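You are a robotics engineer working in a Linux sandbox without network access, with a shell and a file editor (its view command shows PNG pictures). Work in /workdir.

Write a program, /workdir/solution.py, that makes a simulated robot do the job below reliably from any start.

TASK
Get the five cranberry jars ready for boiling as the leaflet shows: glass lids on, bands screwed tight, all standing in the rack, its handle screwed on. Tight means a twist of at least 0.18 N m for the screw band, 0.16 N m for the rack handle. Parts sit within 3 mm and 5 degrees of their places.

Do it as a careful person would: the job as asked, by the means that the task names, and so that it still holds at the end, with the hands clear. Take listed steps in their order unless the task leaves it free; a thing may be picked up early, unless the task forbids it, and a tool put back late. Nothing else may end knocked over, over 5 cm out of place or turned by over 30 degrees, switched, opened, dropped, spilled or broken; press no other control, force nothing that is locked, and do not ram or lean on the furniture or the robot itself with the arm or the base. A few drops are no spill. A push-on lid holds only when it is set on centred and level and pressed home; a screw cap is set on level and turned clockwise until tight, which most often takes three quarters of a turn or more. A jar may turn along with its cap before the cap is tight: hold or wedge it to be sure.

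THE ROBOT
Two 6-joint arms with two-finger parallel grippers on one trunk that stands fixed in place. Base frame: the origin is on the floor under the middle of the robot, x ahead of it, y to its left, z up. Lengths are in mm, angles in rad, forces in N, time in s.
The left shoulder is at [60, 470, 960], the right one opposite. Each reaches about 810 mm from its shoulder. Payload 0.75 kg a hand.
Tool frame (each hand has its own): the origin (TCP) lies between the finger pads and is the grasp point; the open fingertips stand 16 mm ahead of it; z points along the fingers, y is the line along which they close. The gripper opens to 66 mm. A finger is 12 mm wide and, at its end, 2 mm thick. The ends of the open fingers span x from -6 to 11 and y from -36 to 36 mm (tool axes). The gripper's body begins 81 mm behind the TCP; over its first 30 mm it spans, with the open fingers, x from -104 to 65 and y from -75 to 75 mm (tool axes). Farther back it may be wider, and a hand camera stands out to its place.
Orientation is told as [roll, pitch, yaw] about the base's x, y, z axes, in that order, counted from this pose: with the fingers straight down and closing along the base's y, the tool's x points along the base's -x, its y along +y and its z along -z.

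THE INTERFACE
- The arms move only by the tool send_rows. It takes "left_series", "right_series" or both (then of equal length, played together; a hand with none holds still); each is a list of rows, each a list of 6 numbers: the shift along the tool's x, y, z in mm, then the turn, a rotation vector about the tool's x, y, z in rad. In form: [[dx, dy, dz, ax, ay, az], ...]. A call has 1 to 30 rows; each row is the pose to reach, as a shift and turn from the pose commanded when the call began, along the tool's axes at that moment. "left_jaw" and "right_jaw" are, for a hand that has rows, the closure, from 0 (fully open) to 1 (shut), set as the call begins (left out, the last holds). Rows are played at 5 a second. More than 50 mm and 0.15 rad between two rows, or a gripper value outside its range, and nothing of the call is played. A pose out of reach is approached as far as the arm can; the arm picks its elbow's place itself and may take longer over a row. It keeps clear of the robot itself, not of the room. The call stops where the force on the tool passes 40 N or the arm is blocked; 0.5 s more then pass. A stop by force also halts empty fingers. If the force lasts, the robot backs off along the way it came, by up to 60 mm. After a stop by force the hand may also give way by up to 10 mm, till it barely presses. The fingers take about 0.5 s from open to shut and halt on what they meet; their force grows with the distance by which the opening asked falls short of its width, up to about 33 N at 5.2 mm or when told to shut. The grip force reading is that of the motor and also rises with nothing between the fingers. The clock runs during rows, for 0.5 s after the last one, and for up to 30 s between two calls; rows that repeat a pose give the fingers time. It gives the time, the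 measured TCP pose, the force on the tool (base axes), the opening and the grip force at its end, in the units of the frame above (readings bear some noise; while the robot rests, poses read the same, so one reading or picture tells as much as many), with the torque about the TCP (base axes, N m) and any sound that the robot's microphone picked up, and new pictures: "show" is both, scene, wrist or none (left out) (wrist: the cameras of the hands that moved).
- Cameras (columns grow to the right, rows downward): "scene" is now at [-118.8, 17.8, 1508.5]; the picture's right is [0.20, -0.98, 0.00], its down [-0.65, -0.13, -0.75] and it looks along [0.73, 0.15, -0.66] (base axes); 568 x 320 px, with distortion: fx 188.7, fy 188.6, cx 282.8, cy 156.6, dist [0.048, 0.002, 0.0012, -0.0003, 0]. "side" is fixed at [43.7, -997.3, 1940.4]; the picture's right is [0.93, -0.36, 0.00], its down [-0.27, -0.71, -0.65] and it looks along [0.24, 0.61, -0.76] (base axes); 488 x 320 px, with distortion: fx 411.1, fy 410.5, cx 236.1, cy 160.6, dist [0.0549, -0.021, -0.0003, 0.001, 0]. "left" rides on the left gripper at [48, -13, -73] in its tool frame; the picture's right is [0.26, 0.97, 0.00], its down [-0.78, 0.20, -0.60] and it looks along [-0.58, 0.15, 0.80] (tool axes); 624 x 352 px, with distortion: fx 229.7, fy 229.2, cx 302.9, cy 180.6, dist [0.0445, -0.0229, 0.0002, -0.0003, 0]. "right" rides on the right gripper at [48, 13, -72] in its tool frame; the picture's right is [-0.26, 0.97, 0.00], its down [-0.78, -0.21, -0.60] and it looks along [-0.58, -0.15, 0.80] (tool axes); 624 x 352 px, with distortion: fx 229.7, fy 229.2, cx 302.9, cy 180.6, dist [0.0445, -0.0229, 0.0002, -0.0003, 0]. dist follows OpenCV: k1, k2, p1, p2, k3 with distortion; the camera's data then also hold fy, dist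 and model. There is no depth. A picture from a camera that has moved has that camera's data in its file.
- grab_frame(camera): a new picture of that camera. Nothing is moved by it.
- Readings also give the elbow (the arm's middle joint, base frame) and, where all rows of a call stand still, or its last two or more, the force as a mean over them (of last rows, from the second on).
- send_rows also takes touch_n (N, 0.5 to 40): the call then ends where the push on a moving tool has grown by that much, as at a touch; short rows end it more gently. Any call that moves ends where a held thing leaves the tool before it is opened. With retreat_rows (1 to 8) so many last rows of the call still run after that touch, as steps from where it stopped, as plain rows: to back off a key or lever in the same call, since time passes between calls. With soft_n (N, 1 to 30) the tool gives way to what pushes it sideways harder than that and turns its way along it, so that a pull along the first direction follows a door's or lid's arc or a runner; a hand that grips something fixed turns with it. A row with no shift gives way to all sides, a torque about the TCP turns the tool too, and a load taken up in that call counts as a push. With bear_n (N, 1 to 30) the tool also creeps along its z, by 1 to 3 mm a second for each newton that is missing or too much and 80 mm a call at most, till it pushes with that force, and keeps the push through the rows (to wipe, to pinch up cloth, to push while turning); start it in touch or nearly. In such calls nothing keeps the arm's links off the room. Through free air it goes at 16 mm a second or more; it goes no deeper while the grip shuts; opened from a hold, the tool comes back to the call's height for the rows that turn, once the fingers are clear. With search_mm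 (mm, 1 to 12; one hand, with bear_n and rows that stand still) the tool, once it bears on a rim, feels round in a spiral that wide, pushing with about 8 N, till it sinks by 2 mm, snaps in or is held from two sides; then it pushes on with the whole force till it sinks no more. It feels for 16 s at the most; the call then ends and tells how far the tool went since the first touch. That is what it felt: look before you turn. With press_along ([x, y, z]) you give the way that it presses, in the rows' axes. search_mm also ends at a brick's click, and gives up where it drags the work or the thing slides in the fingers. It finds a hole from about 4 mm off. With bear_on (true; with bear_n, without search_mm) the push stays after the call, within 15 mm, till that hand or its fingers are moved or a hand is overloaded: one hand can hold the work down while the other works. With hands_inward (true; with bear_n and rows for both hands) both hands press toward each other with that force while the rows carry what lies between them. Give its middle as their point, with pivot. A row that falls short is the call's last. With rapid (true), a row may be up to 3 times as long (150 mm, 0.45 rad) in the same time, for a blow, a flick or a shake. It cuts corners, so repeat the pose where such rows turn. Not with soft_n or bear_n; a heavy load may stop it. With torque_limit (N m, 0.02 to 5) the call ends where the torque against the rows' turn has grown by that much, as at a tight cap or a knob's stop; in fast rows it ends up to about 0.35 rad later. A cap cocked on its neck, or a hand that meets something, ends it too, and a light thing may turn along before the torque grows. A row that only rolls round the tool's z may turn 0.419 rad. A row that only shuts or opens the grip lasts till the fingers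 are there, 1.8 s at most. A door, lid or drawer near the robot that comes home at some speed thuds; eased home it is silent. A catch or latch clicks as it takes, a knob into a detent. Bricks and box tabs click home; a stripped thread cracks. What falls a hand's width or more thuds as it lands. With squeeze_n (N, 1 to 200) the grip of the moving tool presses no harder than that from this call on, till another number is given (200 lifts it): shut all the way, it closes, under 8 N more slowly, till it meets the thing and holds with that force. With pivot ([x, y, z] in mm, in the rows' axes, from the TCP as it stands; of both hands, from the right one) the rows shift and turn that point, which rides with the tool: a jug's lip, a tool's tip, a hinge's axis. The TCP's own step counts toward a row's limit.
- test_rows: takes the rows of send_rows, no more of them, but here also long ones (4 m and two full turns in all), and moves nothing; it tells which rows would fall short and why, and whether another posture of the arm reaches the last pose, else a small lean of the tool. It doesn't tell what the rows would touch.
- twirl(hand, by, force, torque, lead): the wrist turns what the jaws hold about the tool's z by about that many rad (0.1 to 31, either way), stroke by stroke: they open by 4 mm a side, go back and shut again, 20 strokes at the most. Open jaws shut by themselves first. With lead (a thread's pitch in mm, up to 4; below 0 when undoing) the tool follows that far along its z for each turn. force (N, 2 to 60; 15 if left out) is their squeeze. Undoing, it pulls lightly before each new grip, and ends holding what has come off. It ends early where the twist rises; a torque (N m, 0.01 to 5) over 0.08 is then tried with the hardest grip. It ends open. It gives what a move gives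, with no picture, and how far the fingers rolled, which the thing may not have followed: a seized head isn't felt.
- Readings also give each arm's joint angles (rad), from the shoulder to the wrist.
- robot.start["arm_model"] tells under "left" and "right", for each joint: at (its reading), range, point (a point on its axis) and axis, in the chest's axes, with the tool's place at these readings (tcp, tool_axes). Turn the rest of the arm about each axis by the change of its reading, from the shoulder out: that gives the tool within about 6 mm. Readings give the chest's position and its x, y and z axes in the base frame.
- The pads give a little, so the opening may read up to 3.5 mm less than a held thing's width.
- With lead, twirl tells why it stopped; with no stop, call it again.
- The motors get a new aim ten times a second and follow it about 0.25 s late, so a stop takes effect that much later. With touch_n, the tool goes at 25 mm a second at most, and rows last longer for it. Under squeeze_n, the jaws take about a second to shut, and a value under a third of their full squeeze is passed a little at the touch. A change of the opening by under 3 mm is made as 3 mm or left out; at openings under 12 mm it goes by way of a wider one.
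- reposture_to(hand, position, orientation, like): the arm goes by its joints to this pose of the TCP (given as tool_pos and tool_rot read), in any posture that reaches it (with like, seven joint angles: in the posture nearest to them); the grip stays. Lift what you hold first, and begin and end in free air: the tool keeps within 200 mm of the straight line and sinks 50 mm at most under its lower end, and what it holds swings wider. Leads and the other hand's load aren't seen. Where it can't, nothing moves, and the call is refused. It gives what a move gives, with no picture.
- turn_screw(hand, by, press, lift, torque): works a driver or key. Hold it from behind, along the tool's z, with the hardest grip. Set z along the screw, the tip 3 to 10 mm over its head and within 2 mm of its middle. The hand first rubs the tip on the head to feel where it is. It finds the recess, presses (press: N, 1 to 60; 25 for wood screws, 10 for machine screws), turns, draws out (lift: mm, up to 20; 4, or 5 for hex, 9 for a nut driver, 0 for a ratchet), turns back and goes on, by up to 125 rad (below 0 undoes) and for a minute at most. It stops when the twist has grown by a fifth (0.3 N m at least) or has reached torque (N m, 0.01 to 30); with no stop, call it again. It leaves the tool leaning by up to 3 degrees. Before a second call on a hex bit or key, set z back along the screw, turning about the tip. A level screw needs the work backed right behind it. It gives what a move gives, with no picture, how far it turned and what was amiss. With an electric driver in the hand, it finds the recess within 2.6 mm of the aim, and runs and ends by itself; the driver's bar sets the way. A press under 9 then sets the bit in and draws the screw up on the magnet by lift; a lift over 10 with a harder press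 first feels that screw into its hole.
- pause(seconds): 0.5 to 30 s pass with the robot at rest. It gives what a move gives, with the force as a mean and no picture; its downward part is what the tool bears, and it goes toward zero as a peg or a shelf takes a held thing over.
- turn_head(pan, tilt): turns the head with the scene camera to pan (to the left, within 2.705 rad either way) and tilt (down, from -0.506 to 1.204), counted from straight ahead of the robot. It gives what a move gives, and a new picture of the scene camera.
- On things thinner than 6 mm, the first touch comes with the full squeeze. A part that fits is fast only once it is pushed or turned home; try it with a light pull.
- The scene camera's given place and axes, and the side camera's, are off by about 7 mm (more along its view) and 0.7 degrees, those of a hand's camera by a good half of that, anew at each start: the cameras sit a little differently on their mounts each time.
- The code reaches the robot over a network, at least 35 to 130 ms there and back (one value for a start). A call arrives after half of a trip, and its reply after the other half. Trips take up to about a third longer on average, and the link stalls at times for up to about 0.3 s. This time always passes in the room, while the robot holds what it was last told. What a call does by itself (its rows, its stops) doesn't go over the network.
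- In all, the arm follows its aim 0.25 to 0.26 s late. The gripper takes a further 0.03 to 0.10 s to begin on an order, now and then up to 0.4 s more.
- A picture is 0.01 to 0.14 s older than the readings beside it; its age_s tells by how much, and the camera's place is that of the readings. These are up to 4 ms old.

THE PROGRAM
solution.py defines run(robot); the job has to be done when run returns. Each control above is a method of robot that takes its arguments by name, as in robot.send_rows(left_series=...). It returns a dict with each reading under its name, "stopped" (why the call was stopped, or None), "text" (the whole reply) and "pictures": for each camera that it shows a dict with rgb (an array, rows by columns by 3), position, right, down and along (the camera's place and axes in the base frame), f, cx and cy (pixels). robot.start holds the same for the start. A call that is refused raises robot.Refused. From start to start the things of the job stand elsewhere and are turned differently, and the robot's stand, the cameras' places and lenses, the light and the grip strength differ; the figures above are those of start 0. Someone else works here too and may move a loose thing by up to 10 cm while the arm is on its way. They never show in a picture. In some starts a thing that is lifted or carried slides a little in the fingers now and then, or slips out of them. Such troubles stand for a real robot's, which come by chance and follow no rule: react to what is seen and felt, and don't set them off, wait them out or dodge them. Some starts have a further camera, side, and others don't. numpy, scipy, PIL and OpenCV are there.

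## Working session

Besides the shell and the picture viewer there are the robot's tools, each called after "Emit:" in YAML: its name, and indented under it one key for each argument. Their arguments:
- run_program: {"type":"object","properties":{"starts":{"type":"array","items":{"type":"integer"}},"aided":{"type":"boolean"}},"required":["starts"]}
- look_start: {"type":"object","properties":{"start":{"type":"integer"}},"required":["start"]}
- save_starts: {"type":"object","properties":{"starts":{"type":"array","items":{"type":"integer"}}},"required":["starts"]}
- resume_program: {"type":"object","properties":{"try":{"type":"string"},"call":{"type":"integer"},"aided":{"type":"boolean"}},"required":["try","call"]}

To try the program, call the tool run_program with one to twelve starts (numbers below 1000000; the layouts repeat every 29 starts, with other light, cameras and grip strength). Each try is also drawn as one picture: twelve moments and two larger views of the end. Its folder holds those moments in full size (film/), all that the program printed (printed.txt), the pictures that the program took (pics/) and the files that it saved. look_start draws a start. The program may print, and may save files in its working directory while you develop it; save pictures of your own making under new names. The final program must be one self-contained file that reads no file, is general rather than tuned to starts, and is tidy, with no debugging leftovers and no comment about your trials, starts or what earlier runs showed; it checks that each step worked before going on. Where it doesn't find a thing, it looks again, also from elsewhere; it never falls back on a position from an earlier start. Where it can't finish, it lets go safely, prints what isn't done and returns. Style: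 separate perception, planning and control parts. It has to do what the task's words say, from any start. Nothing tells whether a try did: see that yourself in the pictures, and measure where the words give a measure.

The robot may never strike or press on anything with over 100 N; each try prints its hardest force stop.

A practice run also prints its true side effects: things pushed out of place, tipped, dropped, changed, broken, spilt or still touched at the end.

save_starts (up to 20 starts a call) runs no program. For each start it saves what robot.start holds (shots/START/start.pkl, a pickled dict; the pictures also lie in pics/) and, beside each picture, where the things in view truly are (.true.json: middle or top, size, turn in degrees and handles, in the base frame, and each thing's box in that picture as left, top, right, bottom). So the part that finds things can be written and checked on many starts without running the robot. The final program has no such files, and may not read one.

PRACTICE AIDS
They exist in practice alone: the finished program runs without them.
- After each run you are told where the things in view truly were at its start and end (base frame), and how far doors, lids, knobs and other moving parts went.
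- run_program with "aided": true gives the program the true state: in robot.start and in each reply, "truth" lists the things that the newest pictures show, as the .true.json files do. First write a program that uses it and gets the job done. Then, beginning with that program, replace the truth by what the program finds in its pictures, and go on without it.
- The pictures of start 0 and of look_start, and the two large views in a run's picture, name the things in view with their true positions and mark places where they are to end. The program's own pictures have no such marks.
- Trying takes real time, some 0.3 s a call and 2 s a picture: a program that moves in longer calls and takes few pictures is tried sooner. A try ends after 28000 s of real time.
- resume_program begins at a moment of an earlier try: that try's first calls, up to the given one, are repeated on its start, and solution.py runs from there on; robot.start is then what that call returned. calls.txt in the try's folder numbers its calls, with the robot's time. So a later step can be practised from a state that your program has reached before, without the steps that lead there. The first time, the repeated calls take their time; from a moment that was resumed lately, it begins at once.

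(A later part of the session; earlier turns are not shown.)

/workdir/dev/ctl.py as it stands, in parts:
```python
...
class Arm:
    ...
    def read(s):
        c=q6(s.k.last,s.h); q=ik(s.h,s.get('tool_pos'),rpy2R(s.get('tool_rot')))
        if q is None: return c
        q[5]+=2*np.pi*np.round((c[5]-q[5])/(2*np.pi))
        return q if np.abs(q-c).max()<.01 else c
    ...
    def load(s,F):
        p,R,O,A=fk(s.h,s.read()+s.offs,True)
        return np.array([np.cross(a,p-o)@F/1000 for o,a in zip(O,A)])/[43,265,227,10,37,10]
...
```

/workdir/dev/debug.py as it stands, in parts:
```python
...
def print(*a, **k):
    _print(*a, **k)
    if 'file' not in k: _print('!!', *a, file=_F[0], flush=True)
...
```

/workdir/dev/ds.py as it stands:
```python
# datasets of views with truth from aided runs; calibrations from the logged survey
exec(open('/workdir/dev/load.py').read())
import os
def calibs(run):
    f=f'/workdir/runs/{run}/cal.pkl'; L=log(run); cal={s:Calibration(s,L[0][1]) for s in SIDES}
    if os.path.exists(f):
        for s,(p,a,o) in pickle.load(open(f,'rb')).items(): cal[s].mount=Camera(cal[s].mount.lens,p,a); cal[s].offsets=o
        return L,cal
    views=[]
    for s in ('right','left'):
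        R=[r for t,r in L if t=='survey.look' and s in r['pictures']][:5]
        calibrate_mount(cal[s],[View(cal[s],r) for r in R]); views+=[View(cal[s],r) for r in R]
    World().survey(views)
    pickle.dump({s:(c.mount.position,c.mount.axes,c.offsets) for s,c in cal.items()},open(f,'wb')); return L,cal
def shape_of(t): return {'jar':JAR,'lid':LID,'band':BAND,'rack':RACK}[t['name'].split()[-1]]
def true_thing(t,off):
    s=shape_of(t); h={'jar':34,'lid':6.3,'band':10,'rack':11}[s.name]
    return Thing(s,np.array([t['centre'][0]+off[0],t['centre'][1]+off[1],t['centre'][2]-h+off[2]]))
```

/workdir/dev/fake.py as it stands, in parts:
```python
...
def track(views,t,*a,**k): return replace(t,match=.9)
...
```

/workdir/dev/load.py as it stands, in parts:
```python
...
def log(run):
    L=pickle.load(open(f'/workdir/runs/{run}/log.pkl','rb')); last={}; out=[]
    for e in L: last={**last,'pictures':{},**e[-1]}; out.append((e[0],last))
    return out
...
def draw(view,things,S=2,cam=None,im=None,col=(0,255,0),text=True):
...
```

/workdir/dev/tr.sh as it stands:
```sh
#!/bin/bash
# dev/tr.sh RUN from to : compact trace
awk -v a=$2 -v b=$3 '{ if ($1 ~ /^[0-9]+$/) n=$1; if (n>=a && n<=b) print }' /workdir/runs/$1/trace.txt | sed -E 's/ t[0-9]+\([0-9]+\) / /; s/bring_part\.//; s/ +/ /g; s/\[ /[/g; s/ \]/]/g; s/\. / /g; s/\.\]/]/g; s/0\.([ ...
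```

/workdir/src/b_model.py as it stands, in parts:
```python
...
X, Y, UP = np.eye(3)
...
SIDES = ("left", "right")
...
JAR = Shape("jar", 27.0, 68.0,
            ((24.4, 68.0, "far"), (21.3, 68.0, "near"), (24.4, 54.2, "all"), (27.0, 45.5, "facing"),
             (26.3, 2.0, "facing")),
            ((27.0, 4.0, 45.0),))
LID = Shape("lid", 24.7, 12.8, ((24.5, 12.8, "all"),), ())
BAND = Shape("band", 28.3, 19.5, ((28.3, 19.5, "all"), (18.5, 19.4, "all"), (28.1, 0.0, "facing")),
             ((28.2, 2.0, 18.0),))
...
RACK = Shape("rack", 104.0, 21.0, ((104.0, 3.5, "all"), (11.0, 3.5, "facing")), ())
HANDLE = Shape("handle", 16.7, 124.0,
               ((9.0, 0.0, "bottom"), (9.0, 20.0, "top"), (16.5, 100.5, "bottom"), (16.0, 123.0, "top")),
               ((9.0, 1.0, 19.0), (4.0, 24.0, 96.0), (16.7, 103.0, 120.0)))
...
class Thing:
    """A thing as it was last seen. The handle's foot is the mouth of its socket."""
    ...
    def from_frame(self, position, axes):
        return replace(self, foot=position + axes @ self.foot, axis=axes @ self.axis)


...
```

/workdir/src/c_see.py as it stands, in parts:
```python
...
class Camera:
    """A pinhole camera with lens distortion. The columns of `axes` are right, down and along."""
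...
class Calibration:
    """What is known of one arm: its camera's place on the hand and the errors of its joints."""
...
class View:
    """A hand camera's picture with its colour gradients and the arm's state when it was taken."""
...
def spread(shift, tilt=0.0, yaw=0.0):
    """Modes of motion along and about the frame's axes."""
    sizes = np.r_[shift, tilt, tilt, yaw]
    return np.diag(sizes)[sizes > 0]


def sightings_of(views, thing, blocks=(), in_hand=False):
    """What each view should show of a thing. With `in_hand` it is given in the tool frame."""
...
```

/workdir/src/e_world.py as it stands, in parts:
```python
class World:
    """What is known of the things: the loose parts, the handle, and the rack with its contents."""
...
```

```bash
cd /workdir; dev/tr.sh 019_start22 13 100 | grep -E 'rack|STEP|!!|held|part' | cut -c1-150 | head -70
```

```text
13 l draw_rack.look [492.1 20.1 823.4] z(.206 -.215) F [-7 7 1] Tz .08 w 66.0 PIC 
 rack True rack [507.1 -3.4 744.7] ax(.002 -.000) m.43 yaw22.7 | true [508.0, -6.0, 756.0] tilt 0
14 l draw_rack.take.move [507.9 -1.6 760] z(.230 -.238) F [-6 7 1] Tz -.01 w 46.1 
15 l draw_rack.take.lower [509.4 -6.5 756.9] z(.233 -.256) F [-0 -0 1] Tz .02 w 46.1 
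16 l draw_rack.take.lower [506.1 -2.8 751.8] z(.220 -.243) F [-4 4 1] Tz .07 w 46.1 
17 l draw_rack.take.grip [505.5 -2.3 751.3] z(.217 -.237) F [-3 3 3] Tz .15 w 21.1 
18 l draw_rack.move [311.7 -0.1 757.5] z(.013 -.006) F [0 -1 1] Tz .02 w 7.1 STOP stopped in row 15 (left hand): the held thing left the tool; the com
19 l draw_rack.move [307.8 3.4 757.2] z(.009 -.010) F [5 -7 -5] Tz .08 w 7.1 
20 l draw_rack.relax [307.6 3.6 757.2] z(.008 -.010) F [2 -2 -4] Tz -.03 w 7.1 
21 l draw_rack.grip [307.4 3.3 757.4] z(.009 -.011) F [1 -1 -1] Tz -.07 w 46.1 
22 l draw_rack.look_for_rack.look [295.9 18.7 963.5] z(-.000 -.006) F [-1 1 -3] Tz -.04 w 66.0 PIC 
 rack True rack [310 -3.1 744] ax(-.003 -.004) m.57 yaw5.8 | true [311.0, -4.0, 756.0] tilt 0
STEP 22 bring_part 1
 held jar [1.9 0 51.6] ax(.005 .000) m.00 -> jar [3.5 -0.1 56.5] ax(-.004 .001) m.77 | true [253.0, -52.0, 820.0] tilt 0 est [252 -49.7 819.4]
 rack True rack [310.4 -2.7 744.3] ax(.002 -.004) m.43 yaw6.4 | true [311.0, -4.0, 756.0] tilt 0
 part 3 jar [257.7 -50.5 749] ax(-.001 -.007) m.65 rel [0 0.4 0.9] | true [258.0, -53.0, 783.0] tilt 0
STEP 32 bring_part 1
 held jar [7.8 0 52.7] ax(-.120 -.000) m.00 -> jar [8.7 -0.1 51.5] ax(-.123 -.000) m.75 | true [336.0, -63.0, 826.0] tilt 1 est [334.6 -60.5 825.3]
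 rack True rack [310.1 -3.1 743.6] ax(-.004 -.001) m.58 yaw6.8 | true [311.0, -4.0, 756.0] tilt 0
 part 4 jar [339 -67.8 748.8] ax(.007 -.014) m.67 rel [-1 0.2 1.2] | true [340.0, -71.0, 783.0] tilt 0
STEP 46 bring_part 1
 held jar [14.2 0 52.5] ax(-.229 .000) m.00 -> jar [15.2 -0.2 50.9] ax(-.231 .005) m.71 | true [243.0, 41.0, 824.0] tilt 1 est [241.6 43.9 823.8]
 rack True rack [309.9 -1.2 744.8] ax(-.005 -.004) m.59 yaw6.6 | true [311.0, -4.0, 756.0] tilt 0
 part 2 jar [247.5 34.1 749.1] ax(.004 -.014) m.74 rel [-0.1 0.2 0.5] | true [249.0, 30.0, 783.0] tilt 0
STEP 56 bring_part 1
 held jar [5.3 0 52.6] ax(-.037 -.000) m.00 -> jar [6.1 -0.2 51.4] ax(-.038 .003) m.73 | true [321.0, 69.0, 825.0] tilt 0 est [318.9 71.9 824.7]
 rack False rack [309.9 -1.2 744.8] ax(-.005 -.004) m.59 yaw6.6 | true [311.0, -4.0, 756.0] tilt 0
62 l insert.aim_at_well.look_for_rack.look [302.6 17.4 957.7] z(.002 .001) F [-4 7 -4] Tz .04 w 52.5 PIC 
 rack True rack [310.8 -3.6 744.3] ax(.000 .001) m.40 yaw6.3 | true [311.0, -4.0, 756.0] tilt 0
 held jar [6.1 -0.2 51.4] ax(-.038 .003) m.73 -> jar [6.3 -0.1 51.9] ax(-.040 .002) m.75 | true [323.0, 63.0, 829.0] tilt 0 est [321.6 65.2 828.6]
 rack False rack [310.8 -3.6 744.3] ax(.000 .001) m.40 yaw6.3 | true [311.0, -4.0, 756.0] tilt 0
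64 l insert.aim_at_well.look_for_rack.look [302.6 13.6 958.7] z(.002 .001) F [-5 7 -3] Tz .05 w 52.5 PIC 
 rack True rack [310.1 -3.5 744.3] ax(.002 .000) m.37 yaw6.2 | true [311.0, -4.0, 756.0] tilt 0
 held jar [6.3 -0.1 51.9] ax(-.040 .002) m.75 -> jar [6.4 -0.1 51.9] ax(-.041 .002) m.76 | true [325.0, 63.0, 829.0] tilt 0 est [322.8 65.9 829.1]
 rack False rack [310.1 -3.5 744.3] ax(.002 .000) m.37 yaw6.2 | true [311.0, -4.0, 756.0] tilt 0
66 l insert.aim_at_well.look_for_rack.look [302.9 14 957.9] z(.002 -.001) F [-3 8 -4] Tz .04 w 52.5 PIC 
 rack True rack [310.4 -3.7 744.3] ax(.001 -.000) m.36 yaw6.2 | true [311.0, -4.0, 756.0] tilt 0
 held jar [6.4 -0.1 51.9] ax(-.041 .002) m.76 -> jar [6.4 -0.1 51.9] ax(-.041 .002) m.74 | true [324.0, 63.0, 827.0] tilt 0 est [322.1 65.1 827.6]
 rack False rack [310.4 -3.7 744.3] ax(.001 -.000) m.36 yaw6.2 | true [311.0, -4.0, 756.0] tilt 0
68 l insert.aim_at_well.look_for_rack.look [302.2 13.3 959.4] z(-.001 .002) F [-5 8 -4] Tz .04 w 52.5 PIC 
 rack True rack [310.2 -3.5 744.5] ax(.001 -.001) m.37 yaw6.2 | true [311.0, -4.0, 756.0] tilt 0
!! Once more, as the seat is not seen
 held jar [3.5 0 53] ax(-.012 -.000) m.74 -> jar [4.6 0 51.9] ax(-.004 -.002) m.77 | true [383.0, 5.0, 826.0] tilt 0 est [381.4 7 826.1]
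 rack False rack [310.2 -3.5 744.5] ax(.001 -.001) m.37 yaw6.2 | true [311.0, -4.0, 756.0] tilt 0
79 l insert.aim_at_well.look_for_rack.look [299 16.4 957] z(-.002 .006) F [0 -1 -3] Tz -.05 w 52.5 PIC 
 rack True rack [310.4 -3.2 743.9] ax(.003 -.006) m.35 yaw6.2 | true [311.0, -4.0, 756.0] tilt 0
 held jar [4.6 0 51.9] ax(-.004 -.002) m.77 -> jar [4.6 0 52] ax(-.004 -.002) m.80 | true [384.0, 1.0, 827.0] tilt 1 est [383.2 2.7 827.2]
 rack False rack [310.4 -3.2 743.9] ax(.003 -.006) m.35 yaw6.2 | true [311.0, -4.0, 756.0] tilt 0
81 l insert.aim_at_well.look_for_rack.look [302.9 12.7 961.8] z(-.001 -.001) F [4 -8 -1] Tz -.06 w 52.5 PIC 
 rack True rack [310.7 -3.7 744.4] ax(-.001 -.002) m.39 yaw6.0 | true [311.0, -4.0, 756.0] tilt 0
 held jar [4.6 0 52] ax(-.004 -.002) m.80 -> jar [4.5 -0 52] ax(-.004 -.002) m.79 | true [382.0, 2.0, 826.0] tilt 1 est [380.6 3.9 826.5]
 rack False rack [310.7 -3.7 744.4] ax(-.001 -.002) m.39 yaw6.0 | true [311.0, -4.0, 756.0] tilt 0
83 l insert.aim_at_well.look_for_rack.look [301.9 13.3 959.1] z(.000 -.002) F [4 -7 -0] Tz -.02 w 52.5 PIC 
 rack True rack [310.4 -3.4 744.2] ax(-.000 -.001) m.37 yaw6.1 | true [311.0, -4.0, 756.0] tilt 0
 held jar [4.5 -0 52] ax(-.004 -.002) m.79 -> jar [4.6 0.1 51.9] ax(-.004 -.003) m.79 | true [383.0, 3.0, 827.0] tilt 1 est [381.5 5.1 827.3]
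 rack False rack [310.4 -3.4 744.2] ax(-.000 -.001) m.37 yaw6.1 | true [311.0, -4.0, 756.0] tilt 0
85 l insert.aim_at_well.look_for_rack.look [302.3 12.8 960] z(.000 -.002) F [4 -8 -1] Tz -.05 w 52.5 PIC 
 rack True rack [310.4 -4 744.3] ax(.001 -.001) m.36 yaw6.0 | true [311.0, -4.0, 756.0] tilt 0
!! Once more, as the seat is not seen
 held jar [4.4 0 53.8] ax(-.011 -.000) m.79 -> jar [5.5 0.1 52.3] ax(-.007 -.003) m.79 | true [385.0, 4.0, 826.0] tilt 0 est [383.2 6.3 826.2]
 rack False rack [310.4 -4 744.3] ax(.001 -.001) m.36 yaw6.0 | true [311.0, -4.0, 756.0] tilt 0
96 l insert.aim_at_well.look_for_rack.look [302.3 13.7 958.8] z(-.003 .003) F [6 -8 0] Tz -.07 w 52.5 PIC 
 rack True rack [310.7 -3.1 744.1] ax(.000 -.002) m.39 yaw6.3 | true [311.0, -4.0, 756.0] tilt 0
 held jar [5.5 0.1 52.3] ax(-.007 -.003) m.79 -> jar [5.5 0.1 52.4] ax(-.007 -.004) m.76 | true [382.0, 1.0, 828.0] tilt 1 est [381 2.8 828]
 rack False rack [310.7 -3.1 744.1] ax(.000 -.002) m.39 yaw6.3 | true [311.0, -4.0, 756.0] tilt 0
98 l insert.aim_at_well.look_for_rack.look [304.1 14.6 958.6] z(-.003 .003) F [5 -9 -1] Tz -.06 w 52.5 PIC 
 rack True rack [310.4 -3.2 744.6] ax(-.000 .001) m.38 yaw6.3 | true [311.0, -4.0, 756.0] tilt 0
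 held jar [5.5 0.1 52.4] ax(-.007 -.004) m.76 -> jar [5.6 0.2 52.3] ax(-.008 -.005) m.77 | true [382.0, 3.0, 827.0] tilt 1 est [381.2 5.4 827]
 rack False rack [310.4 -3.2 744.6] ax(-.000 .001) m.38 yaw6.3 | true [311.0, -4.0, 756.0] tilt 0
100 l insert.aim_at_well.look_for_rack.look [302 13.1 960.4] z(.006 -.003) F [5 -8 -2] Tz -.03 w 52.5 PIC 
```

```bash
cd /workdir; cat > dev/sv.py <<'E'
"""helpers: states of a run"""
exec(open('/workdir/dev/ds.py').read())
SH={s.name:s for s in (JAR,LID,BAND,RACK,HANDLE)}
def _thing(p): return None if p is None else Thing(SH[p[0]],np.array(p[1]),np.array(p[2]),p[3],tuple(p[4]))
class Run:
    def __init__(s,run):
        s.name=run; s.L=log(run); s.S=pickle.load(open(f'/workdir/runs/{run}/states.pkl','rb')); last=s.S[max(s.S)]; s.cal={}
        for h,a in last['arms'].items():
            c=Calibration.__new__(Calibration); c.side,c.offsets,c.mount=h,np.array(a['o']),Camera(tuple(np.array(x) for x in a['lens']),np.array(a['p']),np.array(a['R'])); s.cal[h]=c
    def view(s,i): r=s.L[i][1]; h=[k for k in r['pictures'] if k in SIDES][0]; return View(s.cal[h],r)
    def world(s,i):
        st=s.S[max(k for k in s.S if k<i)]; w=World(); w.loose,w.rack,w.handle=[_thing(t) for t in st['loose']],_thing(st['rack']),_thing(st['handle']); return w
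def sheet(ims,c=2,out='/workdir/view/a.png'):
    while len(ims)%c: ims.append(ims[0]*0)
    cv2.imwrite(out,np.vstack([np.hstack(ims[i:i+c]) for i in range(0,len(ims),c)]))
E
cat > dev/t44.py <<'E'
exec(open('/workdir/dev/sv.py').read())
ims=[]
for run,idx in (('019_start22',(61,62,78)),('019_start12',None)):
    R=Run(run)
    if idx is None: idx=[i for i,(t,r) in enumerate(R.L) if t.endswith('aim_at_well.look')][4:5]
    for i in idx:
        v=R.view(i); w=R.world(i); held=Thing(JAR,np.array([5,0,52.]),-UP).from_frame(*v.tool)
        s=sightings_of([v],w.rack,[held]); fit=track([v],w.rack,spread([3,3,1.1],.006,.03),blocks=[held],least=0.0); print(run,i,s[0].share,len(s[0].points),fit.match,fit.foot)
        ims.append(draw(v,[w.rack],S=1.25))
sheet(ims)
E
python3 dev/t44.py
```

```text
019_start22 61 0.21448467966573817 154 0.510826191569485 [310.41  -1.74 744.77]
019_start22 62 0.38483547925608014 269 0.6945561035118467 [310.77  -3.54 743.98]
019_start22 78 0.2226775956284153 163 0.4611070568123191 [310.24  -2.77 744.24]
019_start12 67 0.4898236092265943 361 0.5709193459098063 [305.14  10.33 743.65]
```

View /workdir/view/a.png

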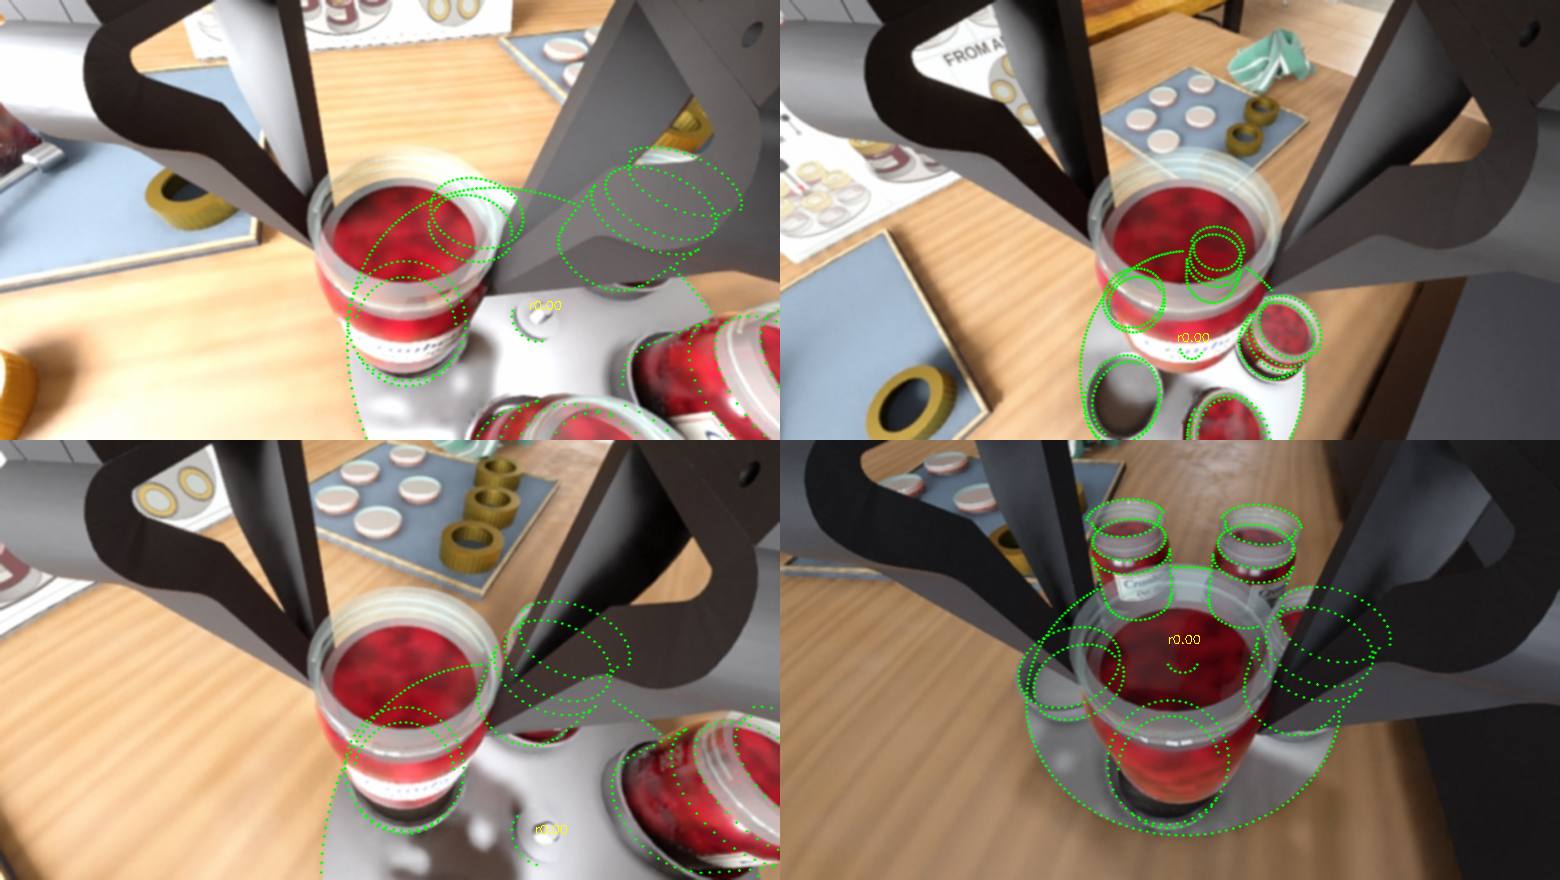

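```bash
cd /workdir; grep -E 'STEP|!!' runs/019_start2/trace.txt | tr '\n' ';'; echo; dev/tr.sh 019_start2 100 230 | grep -v -E 'measure|pick_up|take|^ rack|fetch.look|let_go [^g]' | cut -c1-170 | sed 's/ PIC//; s/insert.aim_at_well/aim/' | head -120
```

```text
STEP 0 survey;STEP 12 draw_rack;STEP 22 bring_part 1;STEP 32 bring_part 1;STEP 47 bring_part 1;STEP 59 bring_part 1;!! Once more, as the seat is not seen;!! Once more, as the seat is not seen;STEP 116 bring_part 1;STEP 126 bring_part 2;STEP 137 bring_part 2;STEP 156 bring_part 2;STEP 165 bring_part 2;STEP 175 bring_part 2;STEP 185 bring_part 3;STEP 198 bring_part 3;STEP 209 bring_part 3;STEP 223 bring_part 3;STEP 233 bring_part 3;STEP 259 tighten_band 1;STEP 281 tighten_band 2;STEP 303 tighten_band 0;STEP 324 tighten_band 3;STEP 349 tighten_band 4;STEP 371 fit_handle;!! Done: five closed jars stand in the rack, and its handle is on.;
 lower off [-1.2 0.8 0.9]
102 l aim.look [371.4 10.7 829.9] z(.003 -.015) F [-4 8 -2] Tz 0.0 w 52.5 
 held jar [5.9 0 54] ax(-.024 .000) m.64 -> jar [6.8 -0.1 52.9] ax(-.021 .002) m.69 | true [367.0, 14.0, 825.0] tilt 0 est [370.1 12.4 826.1]
103 l aim.look_for_rack.look [292 23.6 957.6] z(-.001 .004) F [4 -9 -1] Tz -.06 w 52.5 
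104 l aim.look_for_rack.look [370.5 21.1 959.2] z(.011 -.018) F [-7 9 -4] Tz -.04 w 52.5 
105 l aim.look [372.9 9 832.5] z(.007 -.021) F [1 -1 -1] Tz .07 w 52.5 
 held jar [6.8 -0.1 52.9] ax(-.021 .002) m.69 -> jar [6.8 -0.2 52.8] ax(-.021 .002) m.68 | true [369.0, 12.0, 828.0] tilt 0 est [372.4 11.1 828.9]
106 l aim.look_for_rack.look [292.9 23 958.4] z(-.001 .003) F [4 -8 -1] Tz -.08 w 52.5 
107 l aim.look_for_rack.look [369.4 20.8 959.1] z(.012 -.011) F [-5 9 -5] Tz -.05 w 52.5 
108 l aim.look [375.1 7.4 834.4] z(.010 -.024) F [2 -1 0] Tz .03 w 52.5 
 held jar [6.8 -0.2 52.8] ax(-.021 .002) m.68 -> jar [6.7 -0 52.9] ax(-.020 .001) m.69 | true [371.0, 11.0, 830.0] tilt 1 est [374.7 9.6 830.7]
109 l aim.look_for_rack.look [294.7 22.4 958.6] z(.001 .001) F [3 -8 -1] Tz -.07 w 52.5 
110 l aim.look_for_rack.look [370.8 23 959.4] z(.012 -.014) F [-6 8 -4] Tz -0.1 w 52.5 
111 l aim.look [372.8 6.7 832.4] z(.004 -.025) F [1 -0 -1] Tz .05 w 52.5 
 held jar [6.7 -0 52.9] ax(-.020 .001) m.69 -> jar [6.7 -0 52.9] ax(-.021 .000) m.69 | true [369.0, 10.0, 828.0] tilt 0 est [372.4 8.8 828.7]
112 l insert [373.3 5.8 811.3] z(.004 -.025) F [0 0 -0] Tz .03 w 52.5 
113 l insert.lower [372.9 8.8 793.3] z(-.002 -.005) F [-2 3 -1] Tz .03 w 52.5 
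 lower off [-1.4 2.1 -2.5]
114 l insert.lower [373.4 8.2 787.7] z(-.001 -.007) F [-5 7 7] Tz .02 w 52.5 
 lower off [-0.8 1.4 3.9]
115 l let_go.grip [373.2 8.4 781.9] z(-.002 -.002) F [-5 6 1] Tz .01 w 65.4 
 part 0 jar [372.6 10.9 750] ax(.001 -.011) m.60 rel [-1 1.5 1.4] | true [369.0, 11.0, 783.0] tilt 0
STEP 116 bring_part 1
 lower off [-0.6 0.5 -0.8]
121 l aim.look [320.5 76.6 829.2] z(-.014 .002) F [-3 6 -1] Tz -.07 w 53.1 
 held jar [1.9 0 51.3] ax(.008 .000) m.00 -> jar [2.8 -0.4 50.4] ax(.005 .006) m.74 | true [317.0, 77.0, 827.0] tilt 1 est [321.2 76 828]
122 l insert [320.4 76.8 809.1] z(.001 .008) F [1 -2 -0] Tz -.05 w 53.1 
123 l insert.lower [317.8 77.4 792.4] z(-.009 .017) F [-1 2 0] Tz .03 w 53.1 
 lower off [-2.1 1.5 -1.9]
124 l insert.lower [320.6 75.6 785.1] z(.001 .015) F [-3 4 6] Tz -.03 w 53.1 
 lower off [1 -0.3 2.8]
125 l let_go.grip [319.8 77 782] z(-.004 .021) F [-2 4 1] Tz 0.0 w 65.9 
 part 1 jar [321 75.1 749.7] ax(.011 -.002) m.70 rel [0.8 -0.5 0.1] | true [318.0, 76.0, 783.0] tilt 0
STEP 126 bring_part 2
 lower off [-1.3 -0.9 -0.7]
132 r aim.look [301.9 -56.1 866.7] z(-.000 -.006) F [4 6 -1] Tz -.03 w 47.7 
 held lid [2.2 0 21.5] ax(.010 .000) m.00 -> lid [0 -0.3 23.2] ax(-.008 .004) m.78 | true [300.0, -56.0, 867.0] tilt 1 est [303.6 -52.6 865.1]
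 part 3 jar [246 -35.4 749.6] ax(-.004 -.004) m.54 rel [-0.9 3.5 0.8] | true [243.0, -37.0, 783.0] tilt 0
133 r insert [244.9 -38.4 832.2] z(.000 .011) F [0 0 2] Tz .02 w 47.7 
134 r insert.lower [244.2 -38.2 819] z(-.005 .003) F [0 -1 6] Tz .01 w 47.7 
 lower off [0.2 0.9 2.2]
135 r let_go.grip [243.1 -38.6 816.6] z(-.007 -.001) F [1 0 2] Tz .03 w 65.6 
 part 3 None rel None 
137 r check_part.look_for_rack.look [291.1 -9.4 957.2] z(-.003 .000) F [-3 -7 -2] Tz -.02 w 65.6 
 part 3 lid [246 -35.6 813.3] ax(.002 -.009) m.98 rel [-0.1 1.3 1] | true [242.0, -36.0, 817.0] tilt 0
STEP 137 bring_part 2
 lower off [1.4 -0.2 1.8]
 lower off [-1.4 -1 -3]
143 r set_aside [317.2 -210.4 783.2] z(.324 -.132) F [0 2 2] Tz -.02 w 47.8 
144 r set_aside.move [316.5 -210 758.7] z(.321 -.134) F [1 1 1] Tz -.02 w 47.8 
145 r set_aside.lower [314.5 -210.2 751.2] z(.316 -.135) F [-1 -3 10] Tz -.07 w 47.8 
 lower off [-0.2 -0.1 3.1]
146 r set_aside.let_go.grip [314.1 -209.8 748.7] z(.314 -.133) F [-1 -1 7] Tz -.02 w 65.4 
 lower off [-0.5 -0.7 -1.2]
152 r aim.look [380.1 -87.7 866.4] z(-.005 -.006) F [-4 -5 -0] Tz -.06 w 47.0 
 held lid [2.8 0 21.3] ax(.004 -.000) m.00 -> lid [2.9 -0.2 22.9] ax(-.010 -.000) m.66 | true [379.0, -88.0, 864.0] tilt 0 est [380.7 -87 865.1]
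 part 4 jar [326.4 -58.1 750.1] ax(-.002 -.002) m.44 rel [-0.9 0.5 -0.3] | true [323.0, -59.0, 783.0] tilt 0
153 r insert [324.2 -60.1 830.7] z(.005 .004) F [-0 -2 0] Tz .05 w 47.0 
154 r insert.lower [325.6 -57.8 819.7] z(.009 .006) F [-2 -3 5] Tz .04 w 47.0 
 lower off [0.1 1.1 2.6]
155 r let_go.grip [325.8 -58.6 816.6] z(.008 -.001) F [-1 -2 2] Tz .03 w 65.9 
 part 4 lid [326.6 -57.2 811.3] ax(.007 -.004) m.55 rel [-0.6 1.5 -1.1] | true [324.0, -58.0, 817.0] tilt 0
STEP 156 bring_part 2
 lower off [0.7 1 -0.3]
161 r aim.look [299.3 35.1 868.2] z(.004 .005) F [-3 -9 -0] Tz -.05 w 46.7 
 held lid [4.7 0 22] ax(-.001 .000) m.00 -> lid [2.5 -0.3 24.1] ax(-.028 .002) m.68 | true [297.0, 33.0, 867.0] tilt 1 est [300 36.4 865.7]
 part 2 jar [240.8 48 750.1] ax(-.002 -.002) m.50 rel [-1.1 0.8 -0.3] | true [237.0, 46.0, 783.0] tilt 0
162 r insert [239.8 47.1 832.8] z(.006 .029) F [1 0 1] Tz .05 w 46.7 
163 r insert.lower [239.6 46.5 819.7] z(.004 .022) F [-1 -3 2] Tz .06 w 46.7 
 lower off [-0.2 -0.1 1.4]
164 r let_go.grip [238.6 44.1 815.6] z(-.002 .006) F [-2 -6 -0] Tz .04 w 65.8 
 part 2 lid [240.5 48 811.3] ax(.008 -.011) m.59 rel [-1.3 0.9 -1.1] | true [237.0, 47.0, 817.0] tilt 0
STEP 165 bring_part 2
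 lower off [0.6 0.7 1.6]
 lower off [0.3 0.7 1.3]
171 r aim.look [420 -15.6 869.4] z(-.003 -.002) F [-6 -8 -1] Tz -.06 w 47.0 
 held lid [3.3 0 22.9] ax(-.002 .000) m.00 -> lid [0.4 -0.3 24.6] ax(-.022 .003) m.75 | true [419.0, -15.0, 868.0] tilt 1 est [422.1 -12.7 866.4]
 part 0 jar [371.9 12.5 750] ax(-.002 -.002) m.51 rel [-1.3 0.6 -0.6] | true [369.0, 11.0, 783.0] tilt 0
172 r insert [371.7 9.8 836.2] z(.013 .026) F [1 0 1] Tz .03 w 47.0 
173 r insert.lower [369 9.5 819.5] z(-.004 .018) F [-2 -3 2] Tz .04 w 47.0 
 lower off [-0.7 0 0.8]
174 r let_go.grip [368.1 7.5 814.5] z(-.008 .004) F [-3 -2 1] Tz .06 w 65.9 
 part 0 lid [371.3 12.8 810.8] ax(.002 -.011) m.52 rel [-1.7 1 -1.9] | true [369.0, 12.0, 817.0] tilt 0
STEP 175 bring_part 2
 lower off [2.4 0 2.8]
 lower off [3 0.8 0.1]
181 r aim.look [369.6 52.9 867.9] z(.074 .146) F [-4 -8 -0] Tz -.01 w 46.2 
 held lid [7.5 0 22.7] ax(-.163 -.000) m.00 -> lid [7.6 0.1 24.7] ax(-.185 -.001) m.60 | true [366.0, 50.0, 862.0] tilt 3 est [368.6 51.2 864.3]
 part 1 jar [320.9 78 750.1] ax(-.002 -.002) m.62 rel [0.5 0.7 -0.6] | true [318.0, 76.0, 783.0] tilt 0
182 r insert [323.1 79.1 834] z(.082 .172) F [1 1 2] Tz .06 w 46.2 
183 r insert.lower [322.3 80.5 823.4] z(.078 .170) F [-1 -1 6] Tz .03 w 46.2 
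 lower off [0.5 1 4]
184 r let_go.grip [320.9 78.1 815.4] z(.069 .156) F [-4 -8 0] Tz -.05 w 65.9 
 part 1 lid [321.8 78.1 811.1] ax(.004 -.008) m.73 rel [1.5 1 -1.6] | true [319.0, 77.0, 817.0] tilt 0
STEP 185 bring_part 3
 lower off [-1.7 -0.4 -2.2]
190 r aim.look [302.5 -57.9 864.5] z(-.007 -.010) F [3 5 -2] Tz -.06 w 54.2 
 held band [2.1 0 18.7] ax(.008 .000) m.00 -> band [2.3 0 17.1] ax(.001 .000) m.66 | true [301.0, -57.0, 871.0] tilt 0 est [303.1 -56.4 872.4]
 part 3 None rel None 
191 r aim.look_for_rack.look [294.6 -8.7 958.5] z(-.000 -.004) F [-3 -6 -1] Tz .06 w 54.2 
192 r aim.look [299.6 -50.3 864.5] z(.003 .000) F [2 6 -2] Tz -.06 w 54.2 
 held band [2.3 0 17.1] ax(.001 .000) m.66 -> band [2.2 0 17.2] ax(.001 .002) m.65 | true [298.0, -50.0, 871.0] tilt 1 est [300.2 -48.9 872.2]
 part 3 lid [245.6 -33.9 811.6] ax(-.002 .001) m.41 rel [-0.5 1.8 -0.1] | true [242.0, -36.0, 817.0] tilt 0
193 r insert [245.3 -37.7 831.1] z(-.001 -.000) F [0 0 2] Tz .05 w 54.2 
194 r insert.lower [244.8 -34.2 816.5] z(-.007 .007) F [-1 -1 1] Tz .04 w 54.1 
 lower off [-0.2 1.1 0.4]
195 r insert.lower [244.5 -35 815.4] z(-.009 .002) F [-3 -6 8] Tz -.03 w 54.1 
 lower off [-0.5 0.4 4.2]
196 r insert.lower [244.6 -34.8 815.4] z(-.010 .000) F [-2 -5 9] Tz -.03 w 54.1 
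 lower off [-0.4 0.5 4.2]
197 r let_go.grip [245.5 -33.9 810.5] z(-.005 .002) F [-1 -1 1] Tz .04 w 65.9 
 part 3 band [245 -33.9 812.4] ax(.008 -.022) m.67 rel [-1 1.8 0.7] | true [243.0, -36.0, 821.0] tilt 0
STEP 198 bring_part 3
 lower off [0.7 -0.6 0.6]
204 l aim.look [298.5 63.1 866.9] z(.004 -.007) F [-2 6 -0] Tz .11 w 55.4 
 held band [5.1 0 21.4] ax(-.004 .000) m.00 -> band [5.4 -0 20.6] ax(-.011 .003) m.62 | true [294.0, 66.0, 871.0] tilt 0 est [297.8 64.5 871.2]
 part 2 lid [241.7 46.4 811.3] ax(-.002 .001) m.81 rel [-0.5 -1.8 -0.4] | true [237.0, 47.0, 817.0] tilt 0
205 l insert [244.8 44.5 835.3] z(.009 -.011) F [1 -0 2] Tz -.04 w 55.0 
206 l insert.lower [242 45.1 819.8] z(-.006 .002) F [-0 -1 2] Tz .01 w 55.0 
 lower off [-0.5 0.2 0.6]
```

```bash
cd /workdir; t(){ awk -v a=$2 -v b=$3 '{ if ($1 ~ /^[0-9]+$/) n=$1; if (n>=a && n<=b) print }' runs/$1/trace.txt | sed -E 's/ t[0-9]+\([0-9]+\) / /; s/(tighten_band|fit_handle|screw_tight|fetch_handle)\.//g; s/ +/ /g; s/\[ /[/g; s/ \]/]/g; s/\. / /g; s/\.\]/]/g; s/0\.([0-9]{2,3})/.\1/g; s/ tip//; s/STOP stopped in/STOP/' | cut -c1-175; }; t 019_start2 259 281; echo ...; t 019_start2 325 349
```

```text
259 l bring_part.let_go n6 [322.3 75.4 864.4] z(-.001 .004) q6 .20 F [0 1 -4] Tz -.08 w 65.9 PIC 
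 part 1 band [321.6 75 811.2] ax(.001 -.010) m.67 rel [1.2 -2.5 -1.1] | true [318.0, 76.0, 821.0] tilt 0
STEP 259 tighten_band 1
260 l look n20 [318.8 74 866.2] z(-.002 -.004) q6 2.18 F [4 -6 -0] Tz -.05 w 65.9 
261 l look n9 [320.7 78.9 866.8] z(.003 .006) q6 2.98 F [1 -2 -1] Tz -.07 w 65.9 PIC 
 part 1 band [321.6 75.1 811.6] ax(.002 -.008) m.72 rel [1.2 -2.4 -0.8] | true [318.0, 76.0, 821.0] tilt 0
262 l take.move n5 [323.3 72.2 825.1] z(-.001 -.001) q6 2.98 F [2 -1 2] Tz -.01 w 65.9 
263 l take.lower n5 [322.1 72.5 817.5] z(-.006 .001) q6 2.98 F [0 1 1] Tz .03 w 65.9 
 lower off [-0.3 0.1 -1.9]
264 l take.grip n3 [322.2 72.9 817.4] z(-.007 .001) q6 2.98 F [2 -1 4] Tz -.04 w 54.6 
265 l stroke.press n3 [322.1 74.2 812.7] z(-.011 .011) q6 2.98 F [3 -3 22] Tz 0.0 w 53.4 
266 l stroke.roll n11 [318.4 79 810.8] z(-.008 .004) q6 .24 F [3 -4 18] Tz .08 w 53.4 
267 l stroke.roll n11 [320 76 807.4] z(-.020 .021) q6 -2.45 F [1 -4 17] Tz .09 w 53.4 
268 l stroke.relax n2 [320 76.4 807.4] z(-.020 .023) q6 -2.45 F [-3 3 0] Tz -.05 w 53.4 
 stroke (np.float64(5.429751535298656), False)
269 l grip n2 [319.7 76.2 807.6] z(-.022 .021) q6 -2.45 F [0 -0 -0] Tz .01 w 65.9 
270 l wind_back.roll n7 [313.8 80.1 808] z(-.020 .019) q6 .22 F [-0 0 0] Tz -.02 w 65.9 
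271 l wind_back.roll n7 [317.7 73.1 807.7] z(-.018 .017) q6 2.90 F [-0 -0 -0] Tz -.07 w 65.9 
272 l trim n2 [321.4 72.2 807.9] z(-.001 .014) q6 2.90 F [-1 1 -1] Tz 0.0 w 65.9 
273 l grip n3 [321.9 71 808] z(.004 .010) q6 2.90 F [0 -1 0] Tz .05 w 54.2 
274 l stroke.press n3 [321.2 71.2 804.5] z(.002 .010) q6 2.90 F [4 -5 17] Tz -.02 w 53.9 
275 l stroke.roll n11 [314.9 79.8 800.2] z(-.011 .016) q6 .33 F [1 1 1] Tz -.12 w 53.8 STOP row 11 (left hand): the torque grew by the amount asked; the commanded pose is now 
276 l stroke.relax n2 [314.8 79.8 800.3] z(-.012 .016) q6 .33 F [0 0 1] Tz -.07 w 53.6 
277 l stroke.press n3 [315.3 79.7 800.2] z(-.009 .014) q6 .34 F [2 -2 16] Tz -.01 w 53.6 
278 l stroke.roll n12 [316.7 81 798.5] z(-.010 .014) q6 -.11 F [-0 -1 0] Tz -0.2 w 53.6 STOP row 11 (left hand): the torque grew by the amount asked; the commanded pose is now
279 l stroke.relax n2 [317 81 798.5] z(-.009 .014) q6 -.10 F [0 -2 -0] Tz -.06 w 53.6 
 stroke (np.float64(3.003483761305402), True)
280 l let_go.grip n2 [316.6 81.1 798.9] z(-.012 .014) q6 -.10 F [-1 0 -2] Tz 0.0 w 65.6 
281 l let_go n5 [318.5 78.3 853.5] z(.001 -.003) q6 -.09 F [-0 0 -3] Tz -.06 w 65.6 PIC 
 part 1 band [318.7 76.3 806.6] ax(.011 -.013) m.66 rel [-1.7 -1.2 -0.8] | true [315.0, 78.0, 816.0] tilt 0
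STEP 281 tighten_band 2
...
325 l take_arm.park n18 [285.8 439.9 1001.6] z(-.008 -.005) q6 .10 F [3 -0 1] Tz .04 w 65.8 
326 r look n20 [274.8 -270.7 944.8] z(-.005 -.006) q6 -1.22 F [-2 -2 -1] Tz 0.0 w 65.8 
327 r look n20 [254.3 -88.9 885.2] z(.001 .005) q6 -2.46 F [-2 -4 -1] Tz -.11 w 65.8 
328 r look n7 [244.7 -36 866.1] z(.002 -.001) q6 -2.83 F [-2 -4 1] Tz -.09 w 65.8 PIC 
 part 3 band [244.2 -33 812.7] ax(.004 -.007) m.63 rel [-1.6 3.2 0.5] | true [242.0, -35.0, 821.0] tilt 0
329 r take.move n5 [246.3 -30.7 825.6] z(.002 .000) q6 -2.84 F [0 0 2] Tz -.07 w 65.8 
330 r take.lower n5 [246.1 -30.5 819.1] z(.000 -.002) q6 -2.84 F [-0 0 1] Tz .04 w 65.8 
 lower off [0.1 0.3 -0.2]
331 r take.grip n3 [246.1 -30.7 818.8] z(.001 -.003) q6 -2.84 F [-0 0 3] Tz -.01 w 55.4 
332 r stroke.press n3 [244.5 -33.2 809.2] z(-.008 -.014) q6 -2.84 F [2 6 17] Tz -.04 w 56.0 
333 r stroke.roll n11 [240.7 -40.6 804] z(-.006 -.025) q6 -.10 F [5 8 13] Tz .23 w 53.6 
334 r stroke.roll n10 [242.1 -32.7 801.6] z(-.004 -.020) q6 2.44 F [4 8 8] Tz .22 w 52.6 
335 r stroke.relax n2 [242.2 -32.7 801.5] z(-.004 -.022) q6 2.45 F [0 -1 0] Tz -.07 w 52.6 
 stroke (np.float64(5.287225837990357), False)
336 r grip n2 [242.4 -33.1 801.6] z(-.003 -.023) q6 2.45 F [0 -2 0] Tz -.07 w 65.8 
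337 r wind_back.roll n7 [243.8 -39.7 802] z(-.002 -.019) q6 -.22 F [1 2 -1] Tz .01 w 65.8 
338 r wind_back.roll n7 [245.7 -33.5 801.6] z(-.004 -.021) q6 -2.90 F [-1 -1 -2] Tz -.06 w 65.8 
339 r trim n2 [246.5 -31.2 801.5] z(.001 -.010) q6 -2.90 F [1 2 -1] Tz 0.0 w 65.8 
340 r grip n3 [246 -31.3 801.6] z(-.000 -.011) q6 -2.90 F [1 0 1] Tz .04 w 53.4 
341 r stroke.press n3 [245.1 -31.5 798] z(-.003 -.012) q6 -2.91 F [2 4 17] Tz -.01 w 53.0 
342 r stroke.roll n11 [246.3 -33.6 796.3] z(-.002 -.014) q6 -2.31 F [-0 1 2] Tz -.12 w 52.6 STOP row 3 (right hand): the torque grew by the amount asked; the commanded pose is
343 r stroke.relax n2 [246.3 -33.6 796.4] z(-.002 -.014) q6 -2.32 F [-1 -1 -1] Tz -.03 w 52.6 
344 r stroke.press n3 [246.2 -33.5 796.3] z(-.002 -.013) q6 -2.32 F [1 3 17] Tz -.05 w 52.6 
345 r stroke.roll n12 [246.6 -33.7 796.3] z(-.002 -.012) q6 -2.25 F [-0 4 1] Tz -.15 w 52.6 STOP row 3 (right hand): the torque grew by the amount asked; the commanded pose is
346 r stroke.relax n2 [246.6 -33.7 796.3] z(-.002 -.012) q6 -2.26 F [1 2 -1] Tz -.03 w 52.6 
 stroke (np.float64(.6460985874186953), True)
347 r let_go.grip n2 [246.7 -33.6 796.7] z(-.001 -.012) q6 -2.26 F [0 0 -2] Tz -.05 w 65.6 
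348 r let_go n5 [248.1 -30.8 851.8] z(.004 .002) q6 -2.27 F [0 -1 -3] Tz .01 w 65.6 PIC 
 part 3 band [243.2 -35 811.7] ax(.025 -.001) m.71 rel [-2.6 1.2 4.5] | true [241.0, -37.0, 820.0] tilt 0
349 r check_part.look_for_rack.look n25 [291.1 -6.1 960.4] z(-.003 .001) q6 .02 F [-4 -7 -2] Tz .01 w 65.6 PIC 
 rack True rack [300.9 8.8 746.3] ax(-.002 .001) m.60 yaw3.0 | true [297.0, 9.0, 756.0] tilt 0
 part 3 band [244.7 -35.5 808.3] ax(.004 -.004) m.67 rel [-0.5 0.6 1.1] | true [241.0, -37.0, 820.0] tilt 0
STEP 349 tighten_band 4
```

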